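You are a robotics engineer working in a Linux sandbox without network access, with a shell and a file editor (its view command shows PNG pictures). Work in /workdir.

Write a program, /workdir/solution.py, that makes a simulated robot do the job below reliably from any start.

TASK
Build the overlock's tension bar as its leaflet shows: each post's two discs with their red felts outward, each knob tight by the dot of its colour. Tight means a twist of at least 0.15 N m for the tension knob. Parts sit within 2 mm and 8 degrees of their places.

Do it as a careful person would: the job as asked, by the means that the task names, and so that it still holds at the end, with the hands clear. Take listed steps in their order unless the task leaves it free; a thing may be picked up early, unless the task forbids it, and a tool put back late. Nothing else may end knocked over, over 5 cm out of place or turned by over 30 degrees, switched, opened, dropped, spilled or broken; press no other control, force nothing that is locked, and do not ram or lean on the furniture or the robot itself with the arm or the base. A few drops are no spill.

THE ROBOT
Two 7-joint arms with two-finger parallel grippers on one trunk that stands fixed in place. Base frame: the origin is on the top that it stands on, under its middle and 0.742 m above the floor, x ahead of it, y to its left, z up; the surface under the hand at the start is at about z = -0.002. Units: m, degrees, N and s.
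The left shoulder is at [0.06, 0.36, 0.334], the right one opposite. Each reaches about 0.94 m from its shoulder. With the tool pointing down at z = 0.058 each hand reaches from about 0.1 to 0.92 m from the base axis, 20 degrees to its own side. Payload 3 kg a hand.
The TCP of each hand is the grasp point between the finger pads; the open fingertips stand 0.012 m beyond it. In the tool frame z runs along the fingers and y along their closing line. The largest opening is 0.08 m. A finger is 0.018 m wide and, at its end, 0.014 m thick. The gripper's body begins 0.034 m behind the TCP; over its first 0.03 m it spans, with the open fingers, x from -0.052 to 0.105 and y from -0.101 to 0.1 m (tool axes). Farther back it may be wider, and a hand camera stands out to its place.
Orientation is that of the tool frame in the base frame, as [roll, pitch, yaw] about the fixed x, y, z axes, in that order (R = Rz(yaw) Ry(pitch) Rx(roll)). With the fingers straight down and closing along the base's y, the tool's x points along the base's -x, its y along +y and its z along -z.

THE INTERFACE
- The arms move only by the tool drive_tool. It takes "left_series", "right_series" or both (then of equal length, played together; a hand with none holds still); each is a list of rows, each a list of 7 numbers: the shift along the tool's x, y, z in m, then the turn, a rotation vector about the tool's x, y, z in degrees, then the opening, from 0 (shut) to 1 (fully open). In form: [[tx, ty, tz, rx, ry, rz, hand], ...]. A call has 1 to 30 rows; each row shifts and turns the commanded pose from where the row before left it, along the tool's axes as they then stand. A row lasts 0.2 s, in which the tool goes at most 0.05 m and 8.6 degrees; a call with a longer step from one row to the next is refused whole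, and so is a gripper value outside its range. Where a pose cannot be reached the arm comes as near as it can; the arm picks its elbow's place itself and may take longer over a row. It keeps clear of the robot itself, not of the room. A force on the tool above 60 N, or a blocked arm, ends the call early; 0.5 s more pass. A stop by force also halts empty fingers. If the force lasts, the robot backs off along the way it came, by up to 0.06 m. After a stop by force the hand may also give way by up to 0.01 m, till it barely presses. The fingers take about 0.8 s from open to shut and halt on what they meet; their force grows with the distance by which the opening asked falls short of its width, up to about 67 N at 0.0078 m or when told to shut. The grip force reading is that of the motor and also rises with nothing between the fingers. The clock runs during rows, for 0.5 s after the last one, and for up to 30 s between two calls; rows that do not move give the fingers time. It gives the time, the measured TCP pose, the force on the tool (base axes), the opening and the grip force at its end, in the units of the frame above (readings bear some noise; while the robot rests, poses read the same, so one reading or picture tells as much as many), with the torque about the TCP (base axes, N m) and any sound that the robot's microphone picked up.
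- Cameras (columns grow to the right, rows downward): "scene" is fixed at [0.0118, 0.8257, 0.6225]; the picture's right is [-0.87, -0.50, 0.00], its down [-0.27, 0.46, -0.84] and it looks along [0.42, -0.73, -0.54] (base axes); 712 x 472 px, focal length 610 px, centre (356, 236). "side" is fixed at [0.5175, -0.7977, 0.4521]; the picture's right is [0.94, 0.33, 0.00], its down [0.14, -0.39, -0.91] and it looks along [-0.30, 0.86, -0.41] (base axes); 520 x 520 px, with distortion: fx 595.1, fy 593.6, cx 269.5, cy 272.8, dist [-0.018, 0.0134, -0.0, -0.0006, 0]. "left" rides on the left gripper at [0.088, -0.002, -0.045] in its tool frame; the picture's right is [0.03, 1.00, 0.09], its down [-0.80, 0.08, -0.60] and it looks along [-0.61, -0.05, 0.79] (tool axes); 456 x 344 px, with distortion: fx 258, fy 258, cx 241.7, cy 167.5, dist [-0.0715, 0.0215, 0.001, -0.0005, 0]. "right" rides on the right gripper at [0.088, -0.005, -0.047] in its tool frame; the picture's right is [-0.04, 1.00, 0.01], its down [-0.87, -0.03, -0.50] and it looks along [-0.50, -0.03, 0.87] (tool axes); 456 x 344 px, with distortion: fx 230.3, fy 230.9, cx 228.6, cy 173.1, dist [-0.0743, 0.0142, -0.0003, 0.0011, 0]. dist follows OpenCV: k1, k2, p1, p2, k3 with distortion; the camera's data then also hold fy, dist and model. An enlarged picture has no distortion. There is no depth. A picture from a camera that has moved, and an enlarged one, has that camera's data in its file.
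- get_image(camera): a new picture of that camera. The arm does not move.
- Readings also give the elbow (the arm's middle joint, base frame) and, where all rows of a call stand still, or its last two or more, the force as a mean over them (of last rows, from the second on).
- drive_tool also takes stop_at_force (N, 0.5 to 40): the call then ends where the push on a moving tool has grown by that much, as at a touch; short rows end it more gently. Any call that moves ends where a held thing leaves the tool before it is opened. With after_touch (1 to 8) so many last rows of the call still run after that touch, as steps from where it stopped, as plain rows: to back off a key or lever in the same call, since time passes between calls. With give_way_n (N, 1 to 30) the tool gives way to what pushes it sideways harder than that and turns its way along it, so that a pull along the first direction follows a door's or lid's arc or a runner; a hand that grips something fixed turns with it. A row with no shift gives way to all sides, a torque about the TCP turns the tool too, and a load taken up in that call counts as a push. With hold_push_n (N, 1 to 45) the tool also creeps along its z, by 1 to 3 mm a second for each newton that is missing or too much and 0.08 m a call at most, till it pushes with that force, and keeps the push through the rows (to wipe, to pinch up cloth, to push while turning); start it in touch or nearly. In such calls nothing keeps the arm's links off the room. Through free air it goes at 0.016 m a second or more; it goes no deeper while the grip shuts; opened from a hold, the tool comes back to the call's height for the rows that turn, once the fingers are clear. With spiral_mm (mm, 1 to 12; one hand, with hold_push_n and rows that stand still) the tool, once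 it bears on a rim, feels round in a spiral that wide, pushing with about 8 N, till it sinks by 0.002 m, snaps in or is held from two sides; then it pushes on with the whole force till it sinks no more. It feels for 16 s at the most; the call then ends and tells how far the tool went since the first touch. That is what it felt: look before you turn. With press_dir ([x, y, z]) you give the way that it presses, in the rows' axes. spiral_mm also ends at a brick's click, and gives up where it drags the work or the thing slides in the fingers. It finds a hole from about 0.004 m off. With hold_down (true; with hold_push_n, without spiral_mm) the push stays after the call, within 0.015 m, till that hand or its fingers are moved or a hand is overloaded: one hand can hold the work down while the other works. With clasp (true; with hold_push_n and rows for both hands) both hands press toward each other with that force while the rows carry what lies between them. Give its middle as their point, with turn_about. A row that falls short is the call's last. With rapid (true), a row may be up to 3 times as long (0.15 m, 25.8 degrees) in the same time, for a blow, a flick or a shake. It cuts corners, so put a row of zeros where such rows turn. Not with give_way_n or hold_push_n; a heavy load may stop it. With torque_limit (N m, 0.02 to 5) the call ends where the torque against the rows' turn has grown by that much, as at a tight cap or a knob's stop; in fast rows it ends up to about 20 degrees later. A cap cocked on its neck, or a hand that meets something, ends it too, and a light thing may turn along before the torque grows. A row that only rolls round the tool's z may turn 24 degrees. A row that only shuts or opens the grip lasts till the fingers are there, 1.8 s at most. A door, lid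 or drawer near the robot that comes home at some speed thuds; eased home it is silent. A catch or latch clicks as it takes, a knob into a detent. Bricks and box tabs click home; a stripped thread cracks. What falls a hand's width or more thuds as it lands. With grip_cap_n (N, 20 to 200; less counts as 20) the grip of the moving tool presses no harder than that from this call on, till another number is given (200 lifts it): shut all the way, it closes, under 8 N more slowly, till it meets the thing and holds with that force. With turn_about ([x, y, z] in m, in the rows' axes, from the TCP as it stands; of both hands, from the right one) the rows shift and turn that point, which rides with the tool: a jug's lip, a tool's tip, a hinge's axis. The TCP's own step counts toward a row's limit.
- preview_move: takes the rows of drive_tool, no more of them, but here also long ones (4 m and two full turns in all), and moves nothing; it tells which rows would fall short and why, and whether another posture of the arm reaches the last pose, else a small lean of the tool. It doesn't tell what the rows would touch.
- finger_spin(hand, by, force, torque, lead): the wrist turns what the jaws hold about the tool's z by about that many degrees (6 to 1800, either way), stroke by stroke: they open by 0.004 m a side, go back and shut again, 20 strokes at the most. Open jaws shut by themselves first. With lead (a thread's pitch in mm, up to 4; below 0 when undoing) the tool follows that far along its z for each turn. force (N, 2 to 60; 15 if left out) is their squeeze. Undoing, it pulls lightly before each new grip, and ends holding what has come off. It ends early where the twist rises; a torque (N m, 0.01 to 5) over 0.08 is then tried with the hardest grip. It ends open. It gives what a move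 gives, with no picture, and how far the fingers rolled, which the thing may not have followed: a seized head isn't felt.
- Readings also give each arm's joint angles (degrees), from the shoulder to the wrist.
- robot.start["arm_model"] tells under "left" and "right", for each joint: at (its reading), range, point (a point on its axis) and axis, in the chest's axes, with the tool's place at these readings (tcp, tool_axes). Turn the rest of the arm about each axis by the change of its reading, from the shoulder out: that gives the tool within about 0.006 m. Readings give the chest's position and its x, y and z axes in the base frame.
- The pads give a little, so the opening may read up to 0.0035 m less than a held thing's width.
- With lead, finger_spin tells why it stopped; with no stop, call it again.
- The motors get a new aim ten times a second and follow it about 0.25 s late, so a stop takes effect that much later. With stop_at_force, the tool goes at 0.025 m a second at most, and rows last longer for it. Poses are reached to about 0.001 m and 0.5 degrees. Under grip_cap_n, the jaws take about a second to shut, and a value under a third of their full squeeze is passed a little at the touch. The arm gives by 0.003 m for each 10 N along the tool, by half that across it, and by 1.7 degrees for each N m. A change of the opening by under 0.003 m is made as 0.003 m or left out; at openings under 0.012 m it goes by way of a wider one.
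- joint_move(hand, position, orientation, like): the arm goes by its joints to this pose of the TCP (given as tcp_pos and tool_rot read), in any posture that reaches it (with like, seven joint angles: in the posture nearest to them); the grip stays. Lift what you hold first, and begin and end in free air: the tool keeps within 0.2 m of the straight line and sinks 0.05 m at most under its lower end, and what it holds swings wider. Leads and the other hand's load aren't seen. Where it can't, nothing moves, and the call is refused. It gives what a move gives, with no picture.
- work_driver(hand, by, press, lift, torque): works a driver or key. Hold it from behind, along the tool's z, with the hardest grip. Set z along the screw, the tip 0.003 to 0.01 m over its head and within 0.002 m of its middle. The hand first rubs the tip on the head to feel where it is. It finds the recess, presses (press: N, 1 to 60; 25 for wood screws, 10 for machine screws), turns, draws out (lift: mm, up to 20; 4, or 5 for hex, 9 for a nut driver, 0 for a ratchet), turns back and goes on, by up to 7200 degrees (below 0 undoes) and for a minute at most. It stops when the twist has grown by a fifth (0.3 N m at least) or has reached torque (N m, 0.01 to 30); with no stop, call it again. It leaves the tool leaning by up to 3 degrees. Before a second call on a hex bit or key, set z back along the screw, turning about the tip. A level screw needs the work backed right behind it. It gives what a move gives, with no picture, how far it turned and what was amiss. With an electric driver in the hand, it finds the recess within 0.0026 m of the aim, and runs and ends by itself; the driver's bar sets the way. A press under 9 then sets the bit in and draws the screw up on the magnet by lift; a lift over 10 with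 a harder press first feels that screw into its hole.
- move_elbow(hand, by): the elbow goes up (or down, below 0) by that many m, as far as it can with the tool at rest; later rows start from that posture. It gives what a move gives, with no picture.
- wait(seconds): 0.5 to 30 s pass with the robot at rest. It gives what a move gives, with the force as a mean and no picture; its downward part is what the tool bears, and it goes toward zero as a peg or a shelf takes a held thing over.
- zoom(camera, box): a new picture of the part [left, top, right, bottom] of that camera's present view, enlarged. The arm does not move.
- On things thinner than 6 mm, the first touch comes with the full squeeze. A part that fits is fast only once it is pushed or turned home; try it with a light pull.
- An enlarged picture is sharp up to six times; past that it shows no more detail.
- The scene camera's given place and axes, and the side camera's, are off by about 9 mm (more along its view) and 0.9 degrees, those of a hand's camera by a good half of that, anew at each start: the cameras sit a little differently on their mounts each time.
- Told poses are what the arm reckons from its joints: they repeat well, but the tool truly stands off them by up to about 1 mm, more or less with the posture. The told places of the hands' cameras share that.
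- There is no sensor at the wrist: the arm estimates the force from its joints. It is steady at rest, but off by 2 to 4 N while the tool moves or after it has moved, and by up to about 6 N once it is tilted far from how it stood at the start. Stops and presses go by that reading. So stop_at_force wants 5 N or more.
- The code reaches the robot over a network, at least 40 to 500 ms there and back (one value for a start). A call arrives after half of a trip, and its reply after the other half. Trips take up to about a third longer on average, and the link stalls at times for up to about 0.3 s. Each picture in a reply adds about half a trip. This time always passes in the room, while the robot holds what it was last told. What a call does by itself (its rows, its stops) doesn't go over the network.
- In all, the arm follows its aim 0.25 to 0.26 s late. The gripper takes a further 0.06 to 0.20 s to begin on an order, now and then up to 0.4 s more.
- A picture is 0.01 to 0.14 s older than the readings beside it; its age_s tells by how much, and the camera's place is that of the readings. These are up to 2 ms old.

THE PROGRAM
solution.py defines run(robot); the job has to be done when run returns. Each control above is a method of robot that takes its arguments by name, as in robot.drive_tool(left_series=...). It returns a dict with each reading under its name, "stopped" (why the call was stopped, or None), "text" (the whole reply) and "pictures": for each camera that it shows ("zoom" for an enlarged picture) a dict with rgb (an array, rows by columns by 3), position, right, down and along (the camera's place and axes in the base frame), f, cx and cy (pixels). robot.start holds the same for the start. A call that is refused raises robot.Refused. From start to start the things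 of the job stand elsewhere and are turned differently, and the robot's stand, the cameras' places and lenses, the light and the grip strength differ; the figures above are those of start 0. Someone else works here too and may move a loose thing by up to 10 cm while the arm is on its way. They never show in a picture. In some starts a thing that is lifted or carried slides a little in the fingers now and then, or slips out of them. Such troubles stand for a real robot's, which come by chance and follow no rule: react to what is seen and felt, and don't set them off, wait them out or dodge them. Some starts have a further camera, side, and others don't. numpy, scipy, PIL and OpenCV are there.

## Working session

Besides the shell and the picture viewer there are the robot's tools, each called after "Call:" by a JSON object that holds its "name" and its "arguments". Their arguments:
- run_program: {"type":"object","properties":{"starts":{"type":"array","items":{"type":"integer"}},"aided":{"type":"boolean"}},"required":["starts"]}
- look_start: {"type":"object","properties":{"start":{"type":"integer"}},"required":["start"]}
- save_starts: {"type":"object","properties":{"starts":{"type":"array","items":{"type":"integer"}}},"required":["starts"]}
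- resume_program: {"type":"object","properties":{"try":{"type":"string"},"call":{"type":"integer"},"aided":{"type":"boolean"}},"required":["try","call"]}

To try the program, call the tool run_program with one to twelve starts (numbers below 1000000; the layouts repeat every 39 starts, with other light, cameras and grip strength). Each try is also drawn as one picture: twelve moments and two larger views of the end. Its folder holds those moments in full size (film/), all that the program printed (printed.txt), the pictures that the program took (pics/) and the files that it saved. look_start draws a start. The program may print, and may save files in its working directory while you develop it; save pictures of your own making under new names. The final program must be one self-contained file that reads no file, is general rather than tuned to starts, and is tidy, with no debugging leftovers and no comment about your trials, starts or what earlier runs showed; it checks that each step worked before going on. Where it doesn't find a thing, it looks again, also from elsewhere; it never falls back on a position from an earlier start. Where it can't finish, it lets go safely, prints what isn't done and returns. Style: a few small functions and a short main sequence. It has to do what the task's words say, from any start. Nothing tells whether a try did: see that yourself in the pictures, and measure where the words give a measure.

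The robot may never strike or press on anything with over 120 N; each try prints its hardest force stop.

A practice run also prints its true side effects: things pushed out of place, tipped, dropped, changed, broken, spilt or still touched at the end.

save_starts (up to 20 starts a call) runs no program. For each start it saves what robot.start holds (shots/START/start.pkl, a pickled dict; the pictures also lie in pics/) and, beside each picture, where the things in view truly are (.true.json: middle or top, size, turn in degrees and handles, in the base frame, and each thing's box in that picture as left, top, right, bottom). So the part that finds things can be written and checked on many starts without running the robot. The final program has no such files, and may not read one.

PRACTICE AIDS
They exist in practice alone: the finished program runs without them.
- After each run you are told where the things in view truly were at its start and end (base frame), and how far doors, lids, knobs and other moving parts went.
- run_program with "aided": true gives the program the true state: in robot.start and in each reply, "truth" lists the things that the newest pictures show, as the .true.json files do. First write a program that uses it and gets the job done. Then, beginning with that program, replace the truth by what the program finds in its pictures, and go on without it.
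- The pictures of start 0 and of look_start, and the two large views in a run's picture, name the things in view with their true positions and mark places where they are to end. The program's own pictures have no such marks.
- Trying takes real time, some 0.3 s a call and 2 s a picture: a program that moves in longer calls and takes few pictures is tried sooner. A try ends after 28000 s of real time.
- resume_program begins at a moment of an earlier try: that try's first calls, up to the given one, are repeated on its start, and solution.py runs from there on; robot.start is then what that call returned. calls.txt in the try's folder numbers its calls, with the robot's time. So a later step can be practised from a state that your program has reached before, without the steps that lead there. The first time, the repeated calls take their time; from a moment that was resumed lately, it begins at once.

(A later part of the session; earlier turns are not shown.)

```bash
cd /workdir && ls && cat build.sh && wc -l src/* && cat src/70_work.py
```

```text
__pycache__
build.sh
lib0.py
pics
runs
shots
solution.py
src
start0
tmp
tools
#!/bin/bash
# build.sh dev [stop] | final
cd /workdir
if [ "$1" = final ]; then cat src/[0-9]*.py | grep -v '# DEV$' > solution.py
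else (cat src/[0-9]*.py; echo "STOP = '$2'"; [ -n "$3" ] && cat $3; cat src/dev_rec.py) > solution.py; fi
python3 -m pyflakes solution.py 2>/dev/null; python3 -m py_compile solution.py && wc -l solution.py
  154 src/00_geom.py
  178 src/10_arm.py
  125 src/20_edges.py
   91 src/30_shapes.py
  169 src/40_spots.py
  194 src/50_bench.py
  159 src/60_survey.py
  507 src/70_work.py
   43 src/80_main.py
   43 src/dev_rec.py
 1663 total


# ---------------------------------------------------------------- the steps of the job

HEADINGS = range(0, 360, 15)
PITCHES = range(-24, 37, 6)
SLACK = 8 * MM
KNOB_GRIP, KNOB_GAP = pose(hanging(0).T, [0, 0, 2 * MM]), 2 * KNOB.radius + 12 * MM
POST_TOP = POSTS[0, 2]
DROP, FINGERTIP = 2.5 * MM, 12 * MM
TIGHT = 0.15
TWIST_MARGINS = (0.17, 0.15, 0.12, 0.09, 0.06)


def drag(bench, spot, way, play):
    """Sets the shut fingertips on a thing whose top is at a spot or some play above it, and slides it along."""
    tools = [pose(hanging(heading, pitch), spot) @ pose(place=[-8 * MM * (pitch < 0), 0, -FINGERTIP])
             for heading in HEADINGS for pitch in (0, -10, -20)]
    options = [(arm, tool, 0.3 * angle_between(tool[:3, 2], -UP) + 4 * abs(tool[:3, 1] @ unit(way))) for arm in bench.arms for tool in tools]
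    tool, arm = approach(bench, options, 0, 0.04), bench.arm
    arm.opening = 0
    arm.descend(*route(bench, arm, shifted(tool, UP * 0.04)))
    arm.creep(shifted(tool, UP * -3 * MM), (play + 4.5 * MM, 0))
    print("DRAG", spot, way, (arm.place[2] - tool[2, 3]) * 1000, arm.joints)  # DEV
    if arm.place[2] < tool[2, 3] + play:
        arm.move(shifted(arm.aim, UP * -3 * MM), shifted(arm.aim, way - UP * 3 * MM), step=1.5 * MM)
    print("DRAGGED", (arm.place[2] - bench.table) * 1000, bench.robot.last[arm.side + "_wrist_force"])  # DEV
    arm.go(shifted(arm.aim, UP * 0.04), step=0.01)


def slide_board(bench, base):
    """Where a part lies too close to an arm's base to be taken, slides its board out a little."""
    places = np.array([part.place for part in bench.parts]).reshape(-1, 3) * [1, 1, 0]
    if length(places - base).min(initial=1) > 0.16:
        return
    nearest = places[length(places - base).argmin()]
    way = unit(nearest - base) * min(0.17 - length(nearest - base), 0.035)
    offsets = np.mgrid[-30:31:10, -30:31:10, 0:1].reshape(3, -1).T * MM
    around = places[length(places - nearest) < 0.19].mean(0) + offsets
    spot = around[(np.minimum(length(around[:, None] - places).min(1), 0.04) - 0.3 * length(offsets)).argmax()]
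    drag(bench, spot + UP * (bench.table + BOARD), way, 3.5 * MM)
    for y in STRIPS:
        scan(bench, 0.3, y * np.sign(base[1]))


def draw_out(bench, part):
    """Slides a part that the fingers can't take toward the side where the ground looks plain and nothing is in the way."""
    place, (normal, offset) = part.place, bench.leaflets
    view, ways = look_down(bench, 0.3, place[1]).look(place, 0.055), ring(1)[:, 0]
    colours = sample(view.logs, view.project(place + ways * np.arange(18, 50, 3)[:, None, None] * MM))
    unrest = ndimage.gaussian_filter1d(length(colours - np.median(colours[:4], (0, 1))).mean(0), 4, mode="wrap")
    ends = place + 0.03 * ways
    room = length((ends[:, None] - bench.obstacles(bench.arm, place))[..., :2]).min(1)
    way = ways[(unrest - 6 * np.minimum(room, 0.07) - 10 * np.minimum(ends @ normal - offset, 0.07)).argmin()]
    height = 2 * (part.shape.radius if angle_between(part.axis, UP) > 75 else part.shape.half) + BAR_TOP * bench.over_bar(place)
    drag(bench, np.r_[place[:2], bench.table + height] + 4 * MM * way, 0.03 * way, 10 * MM if part.kind == "disc" else 4 * MM)
    scan(bench, 0.3, place[1])


def depth_for(shape):
    """How far beyond the TCP a part's middle is held, so that the fingertips stay above the pins of the boards."""
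    return 3.5 * MM if shape in (FELT_UP, DOME_UP) else 19.5 * MM - shape.half


def grasps(bench, part, shape, index):
    """The ways to take a part that is meant for a post: across its axis or, where it lies on its side, by its ends."""
    tilt = angle_between(part.axis, UP)
    rotations = [swing(UP, part.axis) @ hanging(heading, pitch) for heading in HEADINGS for pitch in (0, -10, -20, -25, -30) if tilt < 45]
    rotations += [hanging(bearing_of(part.axis) + back, pitch) for back in range(0, 360, 90 if tilt > 75 else 180) for pitch in PITCHES if tilt]
    post = pose(hanging(0), bench.on_post(index, POST_TOP))
    fitters = {arm: arm if part.shape is shape else bench.other(arm) for arm in bench.arms}
    costs = {arm: 1.5 * strain(fitter, post) + 15 * (fitter is bench.shunned) + 0.3 * (arm is not bench.arm) for arm, fitter in fitters.items()}
    options = []
    for arm, rotation in itertools.product(bench.arms, rotations):
        askew = angle_between(rotation[:, 2], -part.axis)
        askew = min(askew, 180 - askew + 30 * (part.shape is not SPRING))
        depth = 7 * MM if tilt > 60 else depth_for(part.shape) + askew * 0.09 * MM
        tool = pose(rotation, part.place - rotation[:, 2] * depth)
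        leaning = angle_between(rotation[:, 2], -UP) * (0.3 if arm.reach(tool) < NEAREST_REACH else 0.05)
        slant = np.interp(askew, [0, 10, 20, 54, 66, 90], [0, 1, 4.5, 8, 14, 19])
        blind = 3 * bench.hides(part.place, arm, shifted(tool, UP * 0.03))
        options.append((arm, tool, costs[arm] + leaning + blind + slant))
    return options


def pinpoint(bench, part, views):
    """Takes another view of a loose part and refines its pose; if it doesn't lie as it did, notes what is there instead."""
    if bench.hides(part.place, bench.arm, bench.arm.pose):
        return
    views.append(bench.arm.look(part.place, 0.026))
    placed, score = catch(part.shape, part.pose, views[-1], [2, 2, 4, 8, 8, 8], 8 * MM, (0, -2, 2, -4, 4, -7, 7))
    kind = kind_of(views[-1], part.shape, placed)
    print("   seen", kind, fmt(placed), "%.2f" % score)  # DEV
    other = identify(views[-1], part.place) if score < 0.75 or not kind else None
    if other and (other.score > score + 0.1 or not kind):
        print("   other", other.kind, name(other), fmt(other.pose), "%.2f" % other.score, check(bench, other))  # DEV
        bench.parts[bench.parts.index(part)] = other
        raise Trouble("it lies differently")
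    if score < part.shape.least or not kind:
        bench.parts.remove(part)
        scan(bench, 0.3, part.place[1], 0.15)
        raise Trouble("it is no longer where it was")
    part.pose = fit(part.shape, placed, views, [2, 2, 2, 5, 5, 5], reaches=COARSE_TO_FINE[1:])[0]
    part.kind = part.kind if part.kind.endswith(kind) else kind


def grip(bench, arm, part):
    """Shuts an arm's fingers on a part; the face toward the wrist counts as its upper one from then on."""
    require(apply(inverse(arm.pose), part.place)[2] - part.shape.half < 11 * MM, "something keeps the fingers from it")
    arm.set_opening(0)
    print("   gap %.1f" % (arm.gap * 1000), arm.joints)  # DEV
    shape, held = part.shape, inverse(arm.pose) @ part.pose
    free, half_width = ([0, 1, 0], shape.half) if abs(held[1, 2]) > 0.7 else ([1, 0, 1], shape.radius)
    require(-5 * MM < arm.gap - 2 * half_width < 1.5 * MM, "the fingers did not close on it")
    held = pose(swing(held[:3, 2], held[:3, 2] * free) @ held[:3, :3], held[:3, 3] * [1, 0, 1])
    if held[2, 2] > 0:
        shape, held = SPRING if shape is SPRING else shape.flipped, held @ pose(turn([180, 0, 0]))
    bench.arm, bench.held, bench.gripped = arm, Part(shape, part.kind, held, part.score), held


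def pick(bench, kind, shape, index):
    """Takes a loose part between the fingers and lifts it."""
    part = find(bench, kind, shape)
    if bench.attempts(part.place) % 3 == 2:
        draw_out(bench, part)
        part = find(bench, kind, shape)
    opening = 2 * shape.radius + SLACK
    tool = approach(bench, grasps(bench, part, shape, index), opening, 0.03)
    arm, views, place, axis = bench.arm, [], part.place, part.axis

    def grasp():
        require(kind.endswith(part.kind), f"this is a {part.kind}")
        require(angle_between(axis, part.axis) < 12, "it lies differently")
        return pose(swing(axis, part.axis), part.place) @ shifted(tool, -place)

    arm.opening = opening
    if not arm.tucked:
        arm.go(*route(bench, arm, tool)[:-1])
        pinpoint(bench, part, views)
    arm.descend(shifted(grasp(), UP * 0.03))
    pinpoint(bench, part, views)
    print("   part", fmt(part.pose), check(bench, part))  # DEV
    arm.creep(grasp(), (0.014, 0))
    grip(bench, arm, part)
    bench.parts.remove(part)
    arm.go(shifted(arm.aim, UP * 0.03), step=0.006)
    inspect_held(bench)


def inspect_held(bench):
    """Measures anew how the part sits in the fingers, in the tool's frame; returns by how many degrees it has tipped."""
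    arm, held, before = bench.arm, bench.held, bench.held.pose
    require(arm.gap > held.shape.radius, "it slipped out of the fingers")
    view = arm.look(apply(arm.pose, held.place), 0.019)
    view.tool = pose()
    for tips in ([0], range(-72, 73, 12)):
        fits = [catch(held.shape, nudged(bench.gripped, [0, 0, 0, 0, tip, 0]), view, [0.8, 0.2, 1.5, 2, 6, 2], 7 * MM) for tip in tips]
        placed, score = max(fits, key=lambda found: found[1] - 0.045 * np.sqrt(angle_between(found[0][:3, 2], before[:3, 2])))
        if score > held.shape.least + 0.14:
            break
    print("   held", fmt(placed), "%.2f" % score, "on bar", fmt(inverse(bench.bar) @ arm.pose @ placed))  # DEV
    require(score > 0.45, "it is not to be seen in the fingers")
    held.pose = placed
    if length((placed - bench.gripped)[:3, 3]) > 2 * MM or angle_between(placed[:3, 2], bench.gripped[:3, 2]) > 5:
        bench.gripped = pose(placed[:3, :3], placed[:3, 3] * [1, 0, 1])
    return angle_between(before[:3, 2], placed[:3, 2])


def set_down(bench):
    """Puts the held part on a bare, open place, so nearly upright that it settles on its end."""
    arm, held = bench.arm, bench.held
    use(bench, arm)
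    arm.go(*route(bench, arm, lookout(arm, 0.3, 0)))
    places, unrest = bare_places(arm.overview(), bench.table)
    room = length((places[:, None] - bench.obstacles(arm))[..., :2]).min(1)
    costs = 20 * unrest + np.interp(room, [0, 0.04, 0.08], [50, 5, 0]) + [3 * strain(arm, pose(hanging(0), place)) for place in places]
    opening, options = 2 * held.shape.radius + SLACK, []
    for index, heading, pitch in itertools.product(np.argsort(costs)[:6], HEADINGS[::2], PITCHES):
        axis, offset = (hanging(heading, pitch) @ held.pose[:3, 2:]).T
        tool = pose(hanging(heading, pitch), places[index] + UP * (held.shape.half * axis[2] + held.shape.radius * length(axis[:2])) - offset)
        slant = np.interp(angle_between(axis, UP), [0, 30, 50, 90], [0, 6, 18, 22])
        options.append((arm, tool, costs[index] - costs.min() + slant + 50 * (arm.reach(tool) < NEAREST_REACH)))
    tool = approach(bench, options, opening, 0.03)
    arm.descend(*route(bench, arm, shifted(tool, UP * 0.03)))
    arm.creep(tool, (0.014, 0))
    bench.parts.append(Part(held.shape, held.kind, pose(place=apply(arm.pose, held.place)), held.score))
    bench.held = None
    arm.set_opening(opening)
    arm.go(shifted(arm.aim, UP * 0.03), step=0.01)


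def turn_over(bench):
    """Passes the held part to the other hand, which takes it from its other face."""
    giver, taker, held = bench.arm, bench.other(bench.arm), bench.held
    opening = 2 * held.shape.radius + 12 * MM
    use(bench, giver)
    straighten(bench, giver)
    taker.set_opening(opening)
    try:
        for arm, joints in zip((giver, taker), FACING_JOINTS):
            arm.swing_to(joints)
        inspect_held(bench)
        placed = giver.pose @ held.pose
        along, across = placed[:3, 2], unit(np.cross(placed[:3, 2], giver.pose[:3, 1]))
        across *= np.sign(across @ taker.pose[:3, 1])
        tool = pose(np.transpose([np.cross(across, along), across, along]), placed[:3, 3] - along * depth_for(held.shape))
        require(length(turn_of(inverse(taker.pose) @ tool)) < 45, "it sits too far askew to be passed on")
        taker.go(shifted(tool, along * -0.035), step=0.01)
        taker.go(shifted(tool, taker.aim[:3, 3] - taker.place), step=0.005, stop_at_force=10)
        grip(bench, taker, Part(held.shape, held.kind, placed, held.score))
    finally:
        bench.other(bench.arm).set_opening(opening)
        for arm, joints in ((bench.other(bench.arm), REST_JOINTS), (bench.arm, USUAL_JOINTS)):
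            arm.move(arm.aim @ pose(place=UP * -0.05), step=0.01)
            arm.swing_to(joints)
    inspect_held(bench)


def refit_bar(bench, index, turns=(0,)):
    """Measures the bar anew about one post, round which it may have turned; if it is not there, finds it again and gives up this attempt."""
    near = [i for i in range(4) if abs(i - index) < 2]
    views = [bench.arm.look(apply(bench.bar, (DOTS[i] + POSTS[i]) / 2), 0.032) for i in near]
    views.append(bench.arm.look(bench.on_post(index, POST_TOP), 0.014))
    spread = [4, 4, 0.5, 0.15, 0.15, 2]
    guesses = [bench.bar @ pose(turn(UP * angle), FEET[index]) @ pose(place=-FEET[index]) for angle in turns]
    guesses += [catch(bench.bar_shape, bench.bar, view, [4, 4, 0.01, 0.01, 0.01, 2], 10 * MM, (0,))[0] for view in views]
    placed, score = best(fit(bench.bar_shape, guess, views, spread, reaches=COARSE_TO_FINE) for guess in guesses)
    print("   bar", (apply(placed, POSTS[index]) - apply(bench.bar, POSTS[index])) * 1000, fmt(placed), "yaw %.1f" % bearing_of(placed[:, 0]), "%.2f" % score)  # DEV
    if score < 0.5 or abs(placed[2, 3] - bench.bar[2, 3]) > 3.5 * MM:
        untuck(bench, bench.arm)
        bench.bar = bench.home = levelled(seek_bar(bench)[0])
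        raise Trouble("the bar is no longer where it was")
    bench.bar = levelled(placed @ pose(place=POSTS[index])) @ pose(place=-POSTS[index])


def seat_of(bench, shape, index):
    """The height above the bar at which the next part's middle comes to rest on a post."""
    return shape.half + (POST_TOP - 0.7 * MM if shape is KNOB else bench.bar_shape.stacks[index])


def slide_on(bench, mouth, depth):
    """Lines the tool up over the pose in which the held part meets a post's end, and lowers it; returns whether the part went on.
    A knob goes only as far as the thread, and a folded arm is too stiff to press it there."""
    arm = bench.arm
    arm.creep(mouth, (2 * MM,))
    for _ in range(4):
        miss = (mouth[:3, 3] - arm.place) * [1, 1, 0]
        if length(miss) < 0.35 * MM:
            break
        arm.go(shifted(arm.aim, 0.7 * miss - UP * 0.2 * MM))
        print("   settle", ((arm.place - mouth[:3, 3]) * 1000).round(2))  # DEV
    lead_in = -0.5 * MM if bench.held.shape is KNOB and arm.joints[3] > 152 else 3 * MM
    arm.move(shifted(arm.aim, UP * (mouth[2, 3] - lead_in - arm.place[2])), step=1.5 * MM, stop_at_force=6)
    require(inspect_held(bench) < 6, "it caught on the post's end")
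    if bench.held.shape is KNOB:
        return True
    arm.move(shifted(arm.aim, UP * (mouth[2, 3] - depth - arm.place[2])), step=0.004, stop_at_force=7)
    print("   down", ((arm.place - mouth[:3, 3] + UP * depth) * 1000).round(2))  # DEV
    return arm.place[2] < mouth[2, 3] - 6 * MM


def thread(bench, index):
    """Lowers the held part over a post and lets go; where it lands on the post's end, it feels for it along the line of sight."""
    arm, held = bench.arm, bench.held
    opening, mouth = 2 * held.shape.radius + SLACK, POST_TOP + held.shape.half
    release = max(seat_of(bench, held.shape, index) + DROP, bench.bar_shape.stacks[index] + FINGERTIP - held.place[2])
    hover = mouth + (18 + 0.7 * angle_between(held.pose[:3, 2], -UP)) * MM
    across = bearing_of(bench.bar[:, 1])
    options = [(arm, holding(held.pose, bench.on_post(index, release), across + twist), 1 - np.cos(np.radians(2 * twist))) for twist in HEADINGS]
    heading = arm.polar(approach(bench, options, opening, hover - release))[3]

    def at(height, ahead=0):
        return holding(held.pose, bench.on_post(index, height) + turn(UP * heading)[:, 0] * ahead * MM, heading)

    arm.go(*route(bench, arm, at(hover)))
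    refit_bar(bench, index)
    inspect_held(bench)
    for ahead in (0, 0, -1.2, 1.2, -2.4, 2.4):
        arm.creep(at(mouth, ahead), (9 * MM, 5 * MM))
        inspect_held(bench)
        if slide_on(bench, at(mouth, ahead), mouth - release):
            break
        print("poke failed", ahead)  # DEV
        arm.go(raised(arm.aim, at(mouth + 4 * MM)[2, 3]), step=0.004)
    else:
        raise Trouble("it does not go over the post")
    arm.set_opening(opening)
    bench.held = None
    arm.go(raised(arm.aim, at(hover)[2, 3]), step=0.015)


def sight_on_post(bench, shape, index, height):
    """The part of this shape that is on a post at about this height, or None."""
    guess = pose(place=bench.on_post(index, height))
    view = bench.arm.look(guess[:3, 3], 0.022)
    placed, score = catch(shape, guess, view, [2, 2, 3, 3, 3, 1], 8 * MM)
    kind = kind_of(view, shape, placed) or ("knob" if shape is KNOB and score > 0.8 else None)
    print("   on post", kind, fmt(inverse(bench.bar @ pose(place=FEET[index])) @ placed), "%.2f" % score)  # DEV
    return Part(shape, kind, placed, score) if score > shape.least and kind else None


def withdraw(bench, cramped):
    """After a mishap: opens the fingers unless they still hold the part, and rises straight up.
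    An arm that is cramped or far stretched then draws toward the middle of the table."""
    arm = bench.arm
    if bench.held and arm.gap < bench.held.shape.radius:
        bench.held = None
    if not bench.held:
        arm.set_opening(max(arm.opening, min(arm.gap + SLACK, FULL_GAP)))
    above = raised(arm.aim, np.interp(arm.polar(arm.aim)[0], [0.16, 0.22], [0.055, 0.1]) if arm.tucked else TRAVEL_HEIGHT)
    stopped = arm.move(above, step=0.01)
    if (cramped and not arm.tucked) or (arm.reach(above) > 0.72 and not stopped):
        arm.move(shifted(above, ([0.3, 0, 0] - arm.place) * [0.3, 0.3, 0]), step=0.01, stop_at_force=15)


def persist(bench, what, step, *arguments):
    """Tries a step until it works, getting clear after each mishap; a hard knock or a vain search uses up much of its patience."""
    bench.tried, bench.shunned, patience = [], None, 24
    while patience > 0:
        try:
            return step(bench, *arguments)
        except (Trouble, bench.robot.Refused) as trouble:
            print(f"{what}: {trouble}")
            patience -= 10 if "passed its limit" in str(trouble) or "is to be seen" in str(trouble) else 1
            withdraw(bench, "out of reach" in str(trouble))
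    raise Trouble(f"{what} failed again and again")


def hover_over(bench, index):
    """Brings an empty hand over a post, by choice that of an arm which is well stretched, and measures the bar there."""
    tools = [holding(KNOB_GRIP, bench.on_post(index, seat_of(bench, KNOB, index)), heading) for heading in HEADINGS]
    tool = approach(bench, [(arm, tool, 40 * max(0.52 - arm.reach(tool), 0)) for arm in bench.arms for tool in tools], KNOB_GAP, 0.035)
    bench.arm.opening = KNOB_GAP
    bench.arm.go(*route(bench, bench.arm, shifted(tool, UP * 0.035)))
    refit_bar(bench, index)


def confirm(bench, shape, index):
    """Whether the next part is to be seen in its place on a post; a knob that only perches on the post's end counts as loose."""
    seat = seat_of(bench, shape, index)
    part = sight_on_post(bench, shape, index, seat)
    bench.parts = [other for other in bench.parts if bench.is_loose(other.place)]
    if part and shape is KNOB and length((part.place - bench.on_post(index, 0))[:2]) > 2 * MM:
        bench.parts.append(part)
        return False
    if part:
        bench.bar_shape.stacks[index] = seat + shape.half
    return bool(part)


def mount(bench, kind, shape, index):
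    """Puts a part on a post with the right face up, and makes sure that it sits there."""
    print("MOUNT", kind, index, name(Part(shape, kind, None, 0)))  # DEV
    foot = bench.on_post(index, 0)
    if not bench.held and bench.attempts(foot):
        hover_over(bench, index)
        if confirm(bench, shape, index):
            return
    if bench.held and not bench.shunned and bench.attempts(foot, bench.arm) > 2:
        bench.shunned = bench.arm
        set_down(bench)
    if not bench.held:
        pick(bench, kind, shape, index)
    if angle_between(bench.held.pose[:3, 2], -UP) > 38:
        set_down(bench)
        bench.tried = []
        raise Trouble("it had to be stood upright first")
    if bench.held.shape is not shape:
        turn_over(bench)
    thread(bench, index)
    require(confirm(bench, shape, index), "it does not sit on its post")


def draw_back(bench, index):
    """The loose bar creeps while a knob is turned; this draws it back by that knob."""
    arm, way = bench.arm, (apply(bench.home, FEET[index]) - bench.on_post(index, 0)) * [1, 1, 0]
    if 6 * MM < length(way) < 35 * MM:
        print("the bar is drawn back", way * 1000)  # DEV
        arm.set_opening(2 * KNOB.radius - 2 * MM)
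        arm.move(shifted(arm.aim, way), step=1.5 * MM, stop_at_force=12)


def follow_knob(bench, index):
    """Where a knob is on its post, or None; the loose bar may have gone along with it."""
    knob = sight_on_post(bench, KNOB, index, bench.bar_shape.stacks[index] - KNOB.half)
    if knob:
        offset = knob.place - bench.on_post(index, 0)
        bench.bar = shifted(bench.bar, offset * [1, 1, 0])
        bench.bar_shape.stacks[index] = offset[2] + KNOB.half
    return knob


def screw_down(bench, index):
    """Spins a knob down its post until the twist rises, and leaves the open fingers about it."""
    hover_over(bench, index)
    arm, knob = bench.arm, follow_knob(bench, index)
    if not knob:
        bench.bar_shape.stacks[index] = BOSS + 4 * FELT_UP.half + 2 * SPRING.half
        raise Trouble("it has come off")
    for turns in range(10):
        stopped = arm.creep(holding(KNOB_GRIP, knob.place, arm.polar(arm.pose)[3]), (0,) if turns else (0.022, 0))
        require(not stopped or arm.place[2] < knob.place[2] + 6 * MM, "something keeps the fingers from it")
        if turns:
            draw_back(bench, index)
        reply = bench.robot.finger_spin(hand=arm.side, by=720, lead=1.0, torque=TIGHT)
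        arm.read(reply, resync=True)
        print("   spin", arm.side, arm.place * 1000, arm.joints, extra(reply))  # DEV
        arm.set_opening(KNOB_GAP)
        knob = follow_knob(bench, index)
        require(knob, "it got away from the fingers")
        if reply["stopped"] and knob.place[2] < bench.on_post(index, 42.5 * MM)[2]:
            return knob
    raise Trouble("it does not go down")


def cinch(arm, knob):
    """Turns a knob a little with the hardest grip; returns the twist that leaves the wrist as the fingers open.
    The hand presses down, with a share of what its grip can bear, to steady the loose bar."""
    arm.creep(holding(KNOB_GRIP, knob.place, arm.polar(arm.pose)[3]), (0,))
    arm.set_opening(0)
    arm.roll([0] * 6 + [2] * 6, hold_push_n=max(0.3 * arm.squeeze, 1))
    loaded = arm.twist
    squeeze = arm.squeeze  # DEV
    arm.set_opening(KNOB_GAP)
    twist = loaded - arm.twist
    print("   cinch", arm.side, squeeze, "twist %.2f" % twist)  # DEV
    arm.roll([-6] * 2)
    return twist


def pose_beside(bench, arm, place, other, pitches):
    """The best pose for a hand at a place while the other hand is at another: its cost, how far it bulges that way, and the pose."""
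    toward, obstacles = unit((other - place) * [1, 1, 0]), bench.obstacles(arm, place)
    crossing, options = 6 * unit(arm.base - place) @ toward, []
    for twist, pitch in itertools.product(HEADINGS, pitches):
        tool = pose(hanging(bearing_of(toward) + twist, pitch), place)
        bulge = ((apply(tool, corners_of(hand_boxes(KNOB_GAP))) - place) @ toward).max()
        cost = awkwardness(bench, arm, tool, KNOB_GAP, obstacles) + 50 * (arm.reach(tool) < NEAREST_REACH)
        options.append((cost + crossing + 50 * bulge, bulge, tool))
    return min(options, key=lambda option: option[0])


def two_hand_plans(bench, index):
    """The ways, best first, to have one hand about a knob and the other about the farthest post: the first's arm, and each arm's pose."""
    knob, far = bench.on_post(index, bench.bar_shape.stacks[index] - 7 * MM), bench.on_post(3 if index < 2 else 0, POST_TOP - 2 * MM)
    plans = []
    for arm in bench.arms:
        helper = bench.other(arm)
        costs, bulges, tools = zip(pose_beside(bench, arm, knob, far, [0]), pose_beside(bench, helper, far, knob, PITCHES))
        print("   plan", arm.side, np.round(costs, 1), np.round(bulges, 3), [(round(a.reach(t), 2), round(angle_between(t[:3, 2], -UP))) for a, t in zip((arm, helper), tools)])  # DEV
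        if sum(costs) < 16 and sum(bulges) < length(knob - far) - 20 * MM:
            plans.append((sum(costs), arm, dict(zip((arm, helper), tools))))
    return [plan[1:] for plan in sorted(plans, key=lambda plan: plan[0])]


def bring_hands(bench, tools):
    """Brings both hands from rest to their poses, the one nearer to the trunk first; returns whether they got there."""
    for arm in sorted(tools, key=lambda arm: tools[arm][0, 3]):
        ways = route(bench, arm, tools[arm])
        if not arm.can_reach(*ways):
            print("   no way", arm.side, bench.robot.last["text"][:300])  # DEV
            return False
        arm.descend(*ways)
    return True


def rest_hands(bench):
    """Opens both hands and sends them to rest, the one farther from the trunk first."""
    for arm in sorted(bench.arms, key=lambda arm: -arm.place[0]):
        arm.set_opening(KNOB_GAP)
        arm.move(*route(bench, arm, arm.rest))


def hold_bar(bench, index):
    """Readies one hand for a knob and, where there is room for both, lets the other one hold the bar by its farthest post."""
    untuck(bench, bench.arm)
    for arm, tools in two_hand_plans(bench, index):
        rest_hands(bench)
        if bring_hands(bench, tools):
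            bench.arm = arm
            bench.other(arm).set_opening(0)
            print("   HELD", [(a.side, a.joints) for a in bench.arms], bench.other(arm).gap)  # DEV
            return
    print("   ALONE")  # DEV
    rest_hands(bench)
    hover_over(bench, index)


def tighten(bench, kind, index):
    """Screws a knob down until the twist is measured with a margin; one that has come off is put on again first."""
    print("TIGHTEN", index)  # DEV
    if bench.bar_shape.stacks[index] < POST_TOP:
        mount(bench, kind, KNOB, index)
    knob, arm = screw_down(bench, index), bench.arm
    arm.roll([-8] * 8)
    twist = cinch(arm, knob)
    twist *= STOP != "both"  # DEV
    arm.go(shifted(arm.aim, UP * 0.035), step=0.01)
    if twist > TIGHT + TWIST_MARGINS[0]:
        return
    refit_bar(bench, index, range(-30, 1, 5))
    try:
        hold_bar(bench, index)
        knob = follow_knob(bench, index)
        require(knob and any(cinch(bench.arm, knob) > TIGHT + margin for margin in TWIST_MARGINS[1:]), "it is not tight yet")
    finally:
        rest_hands(bench)
```

```bash
cd /workdir && cat src/80_main.py && cat src/10_arm.py
```

```text
# ---------------------------------------------------------------- the job

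SPRINGS = {"yellow": "black", "red": "black", "green": "white", "blue": "white"}


def leaflet_steps():
    """The leaflet's steps in their order: what each is, its function and its arguments."""
    for layer, shape in (("disc", DOME_UP), ("disc", FELT_UP), ("{spring} spring", SPRING), ("{colour} knob", KNOB)):
        for index, colour in enumerate(COLOURS):
            kind = layer.format(spring=SPRINGS[colour], colour=colour)
            which = {DOME_UP: "lower ", FELT_UP: "upper "}.get(shape, "")
            yield f"the {which}{kind} on the {colour} post", mount, kind, shape, index
            if shape is KNOB:
                yield f"tightening the {kind}", tighten, kind, index


def leave(bench):
    if bench.held:
        set_down(bench)
    use(bench, bench.arm)
    park(bench, bench.arm)


def run(robot):
    bench, steps = Bench(robot), list(leaflet_steps())
    try:
        survey(bench)
        print("PARTS", len(bench.parts), *sorted("%s:%.2f" % (p.kind[:4], p.score) for p in bench.parts))  # DEV
        if STOP == "survey": return  # DEV
        for arm in bench.arms:
            with suppress(Trouble):
                slide_board(bench, arm.base)
        while steps:
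            persist(bench, *steps[0])
            del steps[0]
    except (Trouble, robot.Refused) as trouble:
        print(f"Giving up: {trouble}. Not done:", ", ".join(step[0] for step in steps))
    with suppress(Trouble, robot.Refused):
        if bench.leaflets:
            persist(bench, "getting clear", leave)
    print("DONE" if not steps else "FAILED")  # DEV


# ---------------------------------------------------------------- one arm with its camera

FULL_GAP = 0.08
TRAVEL_HEIGHT = 0.115
NEAREST_REACH, TUCKED_REACH = 0.31, 0.28
REST_JOINTS = np.array([-28, -27, 0, 133, 0, 74, 0.0])
USUAL_JOINTS = np.array([40, -25, 0, 168, 0, 37, -45.0])
TUCKED_JOINTS = np.array([84, 13, -51, 148, -156, -27, -45.0])
FACING_JOINTS = np.array([[24, -23, 0, 158, 107, 73, roll] for roll in (0.0, -90.0)])


class Arm:
    """An arm works in its usual posture, or tucked: with the wrist turned over, to reach close to its own base."""

    def __init__(self, robot, side):
        self.robot, self.side, self.sign = robot, side, 1 if side == "left" else -1
        self.model = robot.start["arm_model"][side]
        self.base = np.add(robot.start["chest position"], self.model["point"][0]) * [1, 1, 0]
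        self.read(robot.start, resync=True)
        self.opening = self.gap
        self.lens = robot.get_image(camera=side)["pictures"][side]
        self.size = np.array(self.lens["rgb"].shape[1::-1])
        self.camera = self.mount = inverse(self.pose) @ told_pose(self.lens)
        self.rest = self.tool_at(REST_JOINTS)
        self.white, self.tucked = None, False

    def read(self, reply, resync=False):
        """Takes in a reply's readings; returns why the arm stopped, or None."""
        rotation = Rotation.from_euler("xyz", reply[f"{self.side}_tool_rot"], degrees=True).as_matrix()
        self.pose = pose(rotation, reply[f"{self.side}_tcp_pos"])
        self.gap, self.squeeze = reply[f"{self.side}_finger_gap"], reply[f"{self.side}_gripper_force"]
        self.joints, self.twist = np.array(reply[f"{self.side}_joint angles"]), reply[f"{self.side}_wrist_torque"][2]
        stopped = reply["stopped"] or ("out of reach" if "out of reach" in reply["text"] else None)
        if resync or stopped:
            self.aim = self.pose
        return stopped

    @property
    def place(self):
        return self.pose[:3, 3]

    def at(self, reach, bearing, z, heading):
        """A hanging pose; the bearing from the base, and the heading from that, count toward the arm's own side."""
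        return pose(hanging((bearing + heading) * self.sign), self.base + turn(UP * bearing * self.sign) @ [reach, 0, z])

    def reach(self, tool):
        """How far the wrist is from the base's axis."""
        return length((apply(tool, [0, 0, -0.21]) - self.base)[:2])

    def middle_heading(self, tool, tucked):
        return bearing_of(tool[:3, 3] - self.base) - (195 if tucked else 45) * self.sign

    def polar(self, tool):
        """Distance, bearing and height about the base, and the heading within the wrist's range."""
        offset = tool[:3, 3] - self.base
        heading = wrap(bearing_of(tool[:, 1]) - 90, self.middle_heading(tool, self.tucked))
        return np.array([length(offset[:2]), bearing_of(offset), offset[2], heading])

    def between(self, start, goal, step, twist):
        """Poses from start to goal: long ways swing round the base, and a hanging hand turns within the wrist's range."""
        a, b = self.polar(start), self.polar(goal)
        if max(start[2, 2], goal[2, 2]) > -0.5:
            a[3] = b[3] = 0
        way = goal[:3, 3] - start[:3, 3]
        tilt = turn_of(turn(UP * -b[3]) @ goal[:3, :3] @ start[:3, :3].T @ turn(UP * a[3]))
        arc = length((b - a)[:3] * [1, np.radians(max(a[0], b[0])), 1])
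        count = int(max(arc / step, np.hypot(b[3] - a[3], length(tilt)) / twist)) + 1
        for t in np.arange(1, count + 1) / count:
            reach, bearing, z, heading = a + (b - a) * t
            place = self.base + turn(UP * bearing) @ [reach, 0, z]
            rotation = turn(UP * heading) @ turn(tilt * t) @ turn(UP * -a[3]) @ start[:3, :3]
            yield pose(rotation, place if length(way[:2]) > 0.06 else start[:3, 3] + way * t)

    def path(self, goals, step, twist):
        poses = [self.aim]
        for goal in goals:
            poses += self.between(poses[-1], goal, step, twist)
        return poses

    def rows(self, goals, step, twist):
        poses = self.path(goals, step, twist)
        steps = [inverse(a) @ b for a, b in zip(poses, poses[1:])]
        return [np.r_[s[:3, 3], turn_of(s), np.clip(self.opening / FULL_GAP, 0, 1)].tolist() for s in steps]

    def can_reach(self, *goals):
        plans = (self.rows(goals, 0.03 * coarse, 10 * coarse) for coarse in itertools.count(1, 0.5))
        rows = next(rows for rows in plans if len(rows) <= 30)
        return "fall short" not in self.robot.preview_move(**{f"{self.side}_series": rows})["text"]

    def move(self, *goals, step=0.04, **options):
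        """Moves through poses and comes to rest; returns why the arm stopped early, or None."""
        rows = self.rows([*goals, goals[-1]], step, 8)
        self.aim = goals[-1]
        for first in range(0, len(rows), 30):
            stopped = self.read(self.robot.drive_tool(**{f"{self.side}_series": rows[first:first + 30]}, **options))
            if stopped:
                print("   stop:", stopped[:150], self.place * 1000, self.joints)  # DEV
                return stopped
        return None

    def go(self, *goals, **options):
        stopped = self.move(*goals, **options)
        require(not stopped, f"the {self.side} arm stopped: {stopped}")

    def descend(self, *goals):
        """Like go, but the last stretch, which leads down among the things, is slow and ends at a touch."""
        if goals[1:]:
            self.go(*goals[:-1])
        self.go(goals[-1], step=0.01, stop_at_force=15)

    def creep(self, goal, heights):
        """Feels its way down to a pose in stages, each making up for the arm's lag; returns why it stopped, or None."""
        for height in heights:
            stopped = self.move(shifted(goal, UP * height + self.aim[:3, 3] - self.place), step=(4 if height else 2) * MM, stop_at_force=8)
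            print("   creep %.0f" % (height * 1000), ((self.place - goal[:3, 3] - UP * height) * 1000).round(2))  # DEV
            if stopped:
                return stopped
        return None

    def roll(self, angles, **options):
        """Turns the hand about its own axis, by one angle a row."""
        rows = [[0, 0, 0, 0, 0, angle, self.opening / FULL_GAP] for angle in angles]
        self.read(self.robot.drive_tool(**{f"{self.side}_series": rows}, **options), resync=True)

    def tool_at(self, joints):
        """The tool's pose at some joint angles."""
        chain = pose(place=self.robot.start["chest position"])
        for axis, point, angle in zip(self.model["axis"], self.model["point"], joints - self.model["at"]):
            rotation = turn(np.multiply(axis, angle))
            chain = chain @ pose(rotation, point - rotation @ point)
        return chain @ pose(np.transpose(self.model["tool_axes"]), self.model["tcp"])

    def swing_to(self, joints, halvings=5):
        """Turns the joints evenly to new angles; in halves where the whole way is refused, if they meet high enough."""
        tool = self.tool_at(joints)
        angles = Rotation.from_matrix(tool[:3, :3]).as_euler("xyz", degrees=True)
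        try:
            reply = self.robot.joint_move(hand=self.side, position=tool[:3, 3].tolist(), orientation=angles.tolist(), like=joints.tolist())
        except self.robot.Refused:
            halfway = (joints + self.joints) / 2
            require(halvings and self.tool_at(halfway)[2, 3] > 0.1, f"the {self.side} arm cannot change its posture")
            self.swing_to(halfway, halvings - 1)
            self.swing_to(joints, halvings - 1)
            return
        stopped = self.read(reply, resync=True)
        self.tucked = self.joints[4] < -90
        if stopped:
            require("left the tool" in stopped, f"the {self.side} arm stopped: {stopped}")
            self.swing_to(joints)

    def settle(self, joints):
        """Swings into a posture; with the elbow brought up first, the hand hardly sags on the way."""
        self.read(self.robot.move_elbow(hand=self.side, by=0.3), resync=True)
        self.swing_to(joints)

    def set_opening(self, opening):
        self.opening = opening
        self.move(self.aim)

    def zoom(self, low, high):
        box = np.clip([low, high], 0, self.size).ravel().tolist()
        return View(self.robot.zoom(camera=self.side, box=box)["pictures"]["zoom"], self)

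    def overview(self):
        return self.zoom((0, 0), self.size)

    def look(self, point, radius):
        """An enlarged picture of the ball with this radius about a point."""
        local = apply(inverse(self.pose @ self.camera), point)
        depth = max(local[2], 0.3 * length(local))
        flat = local[:2] / depth
        k1, k2 = self.lens.get("dist", [0, 0])[:2]
        pixel = flat * np.polyval([k2, k1, 1], flat @ flat) * self.lens["f"] + [self.lens["cx"], self.lens["cy"]]
        half = self.size * np.clip(radius * self.lens["f"] * length(local) / depth ** 2 / self.size[1], 1 / 12, 1 / 2)
        middle = np.clip(pixel, half, self.size - half)
        return self.zoom(middle - half, middle + half)
```

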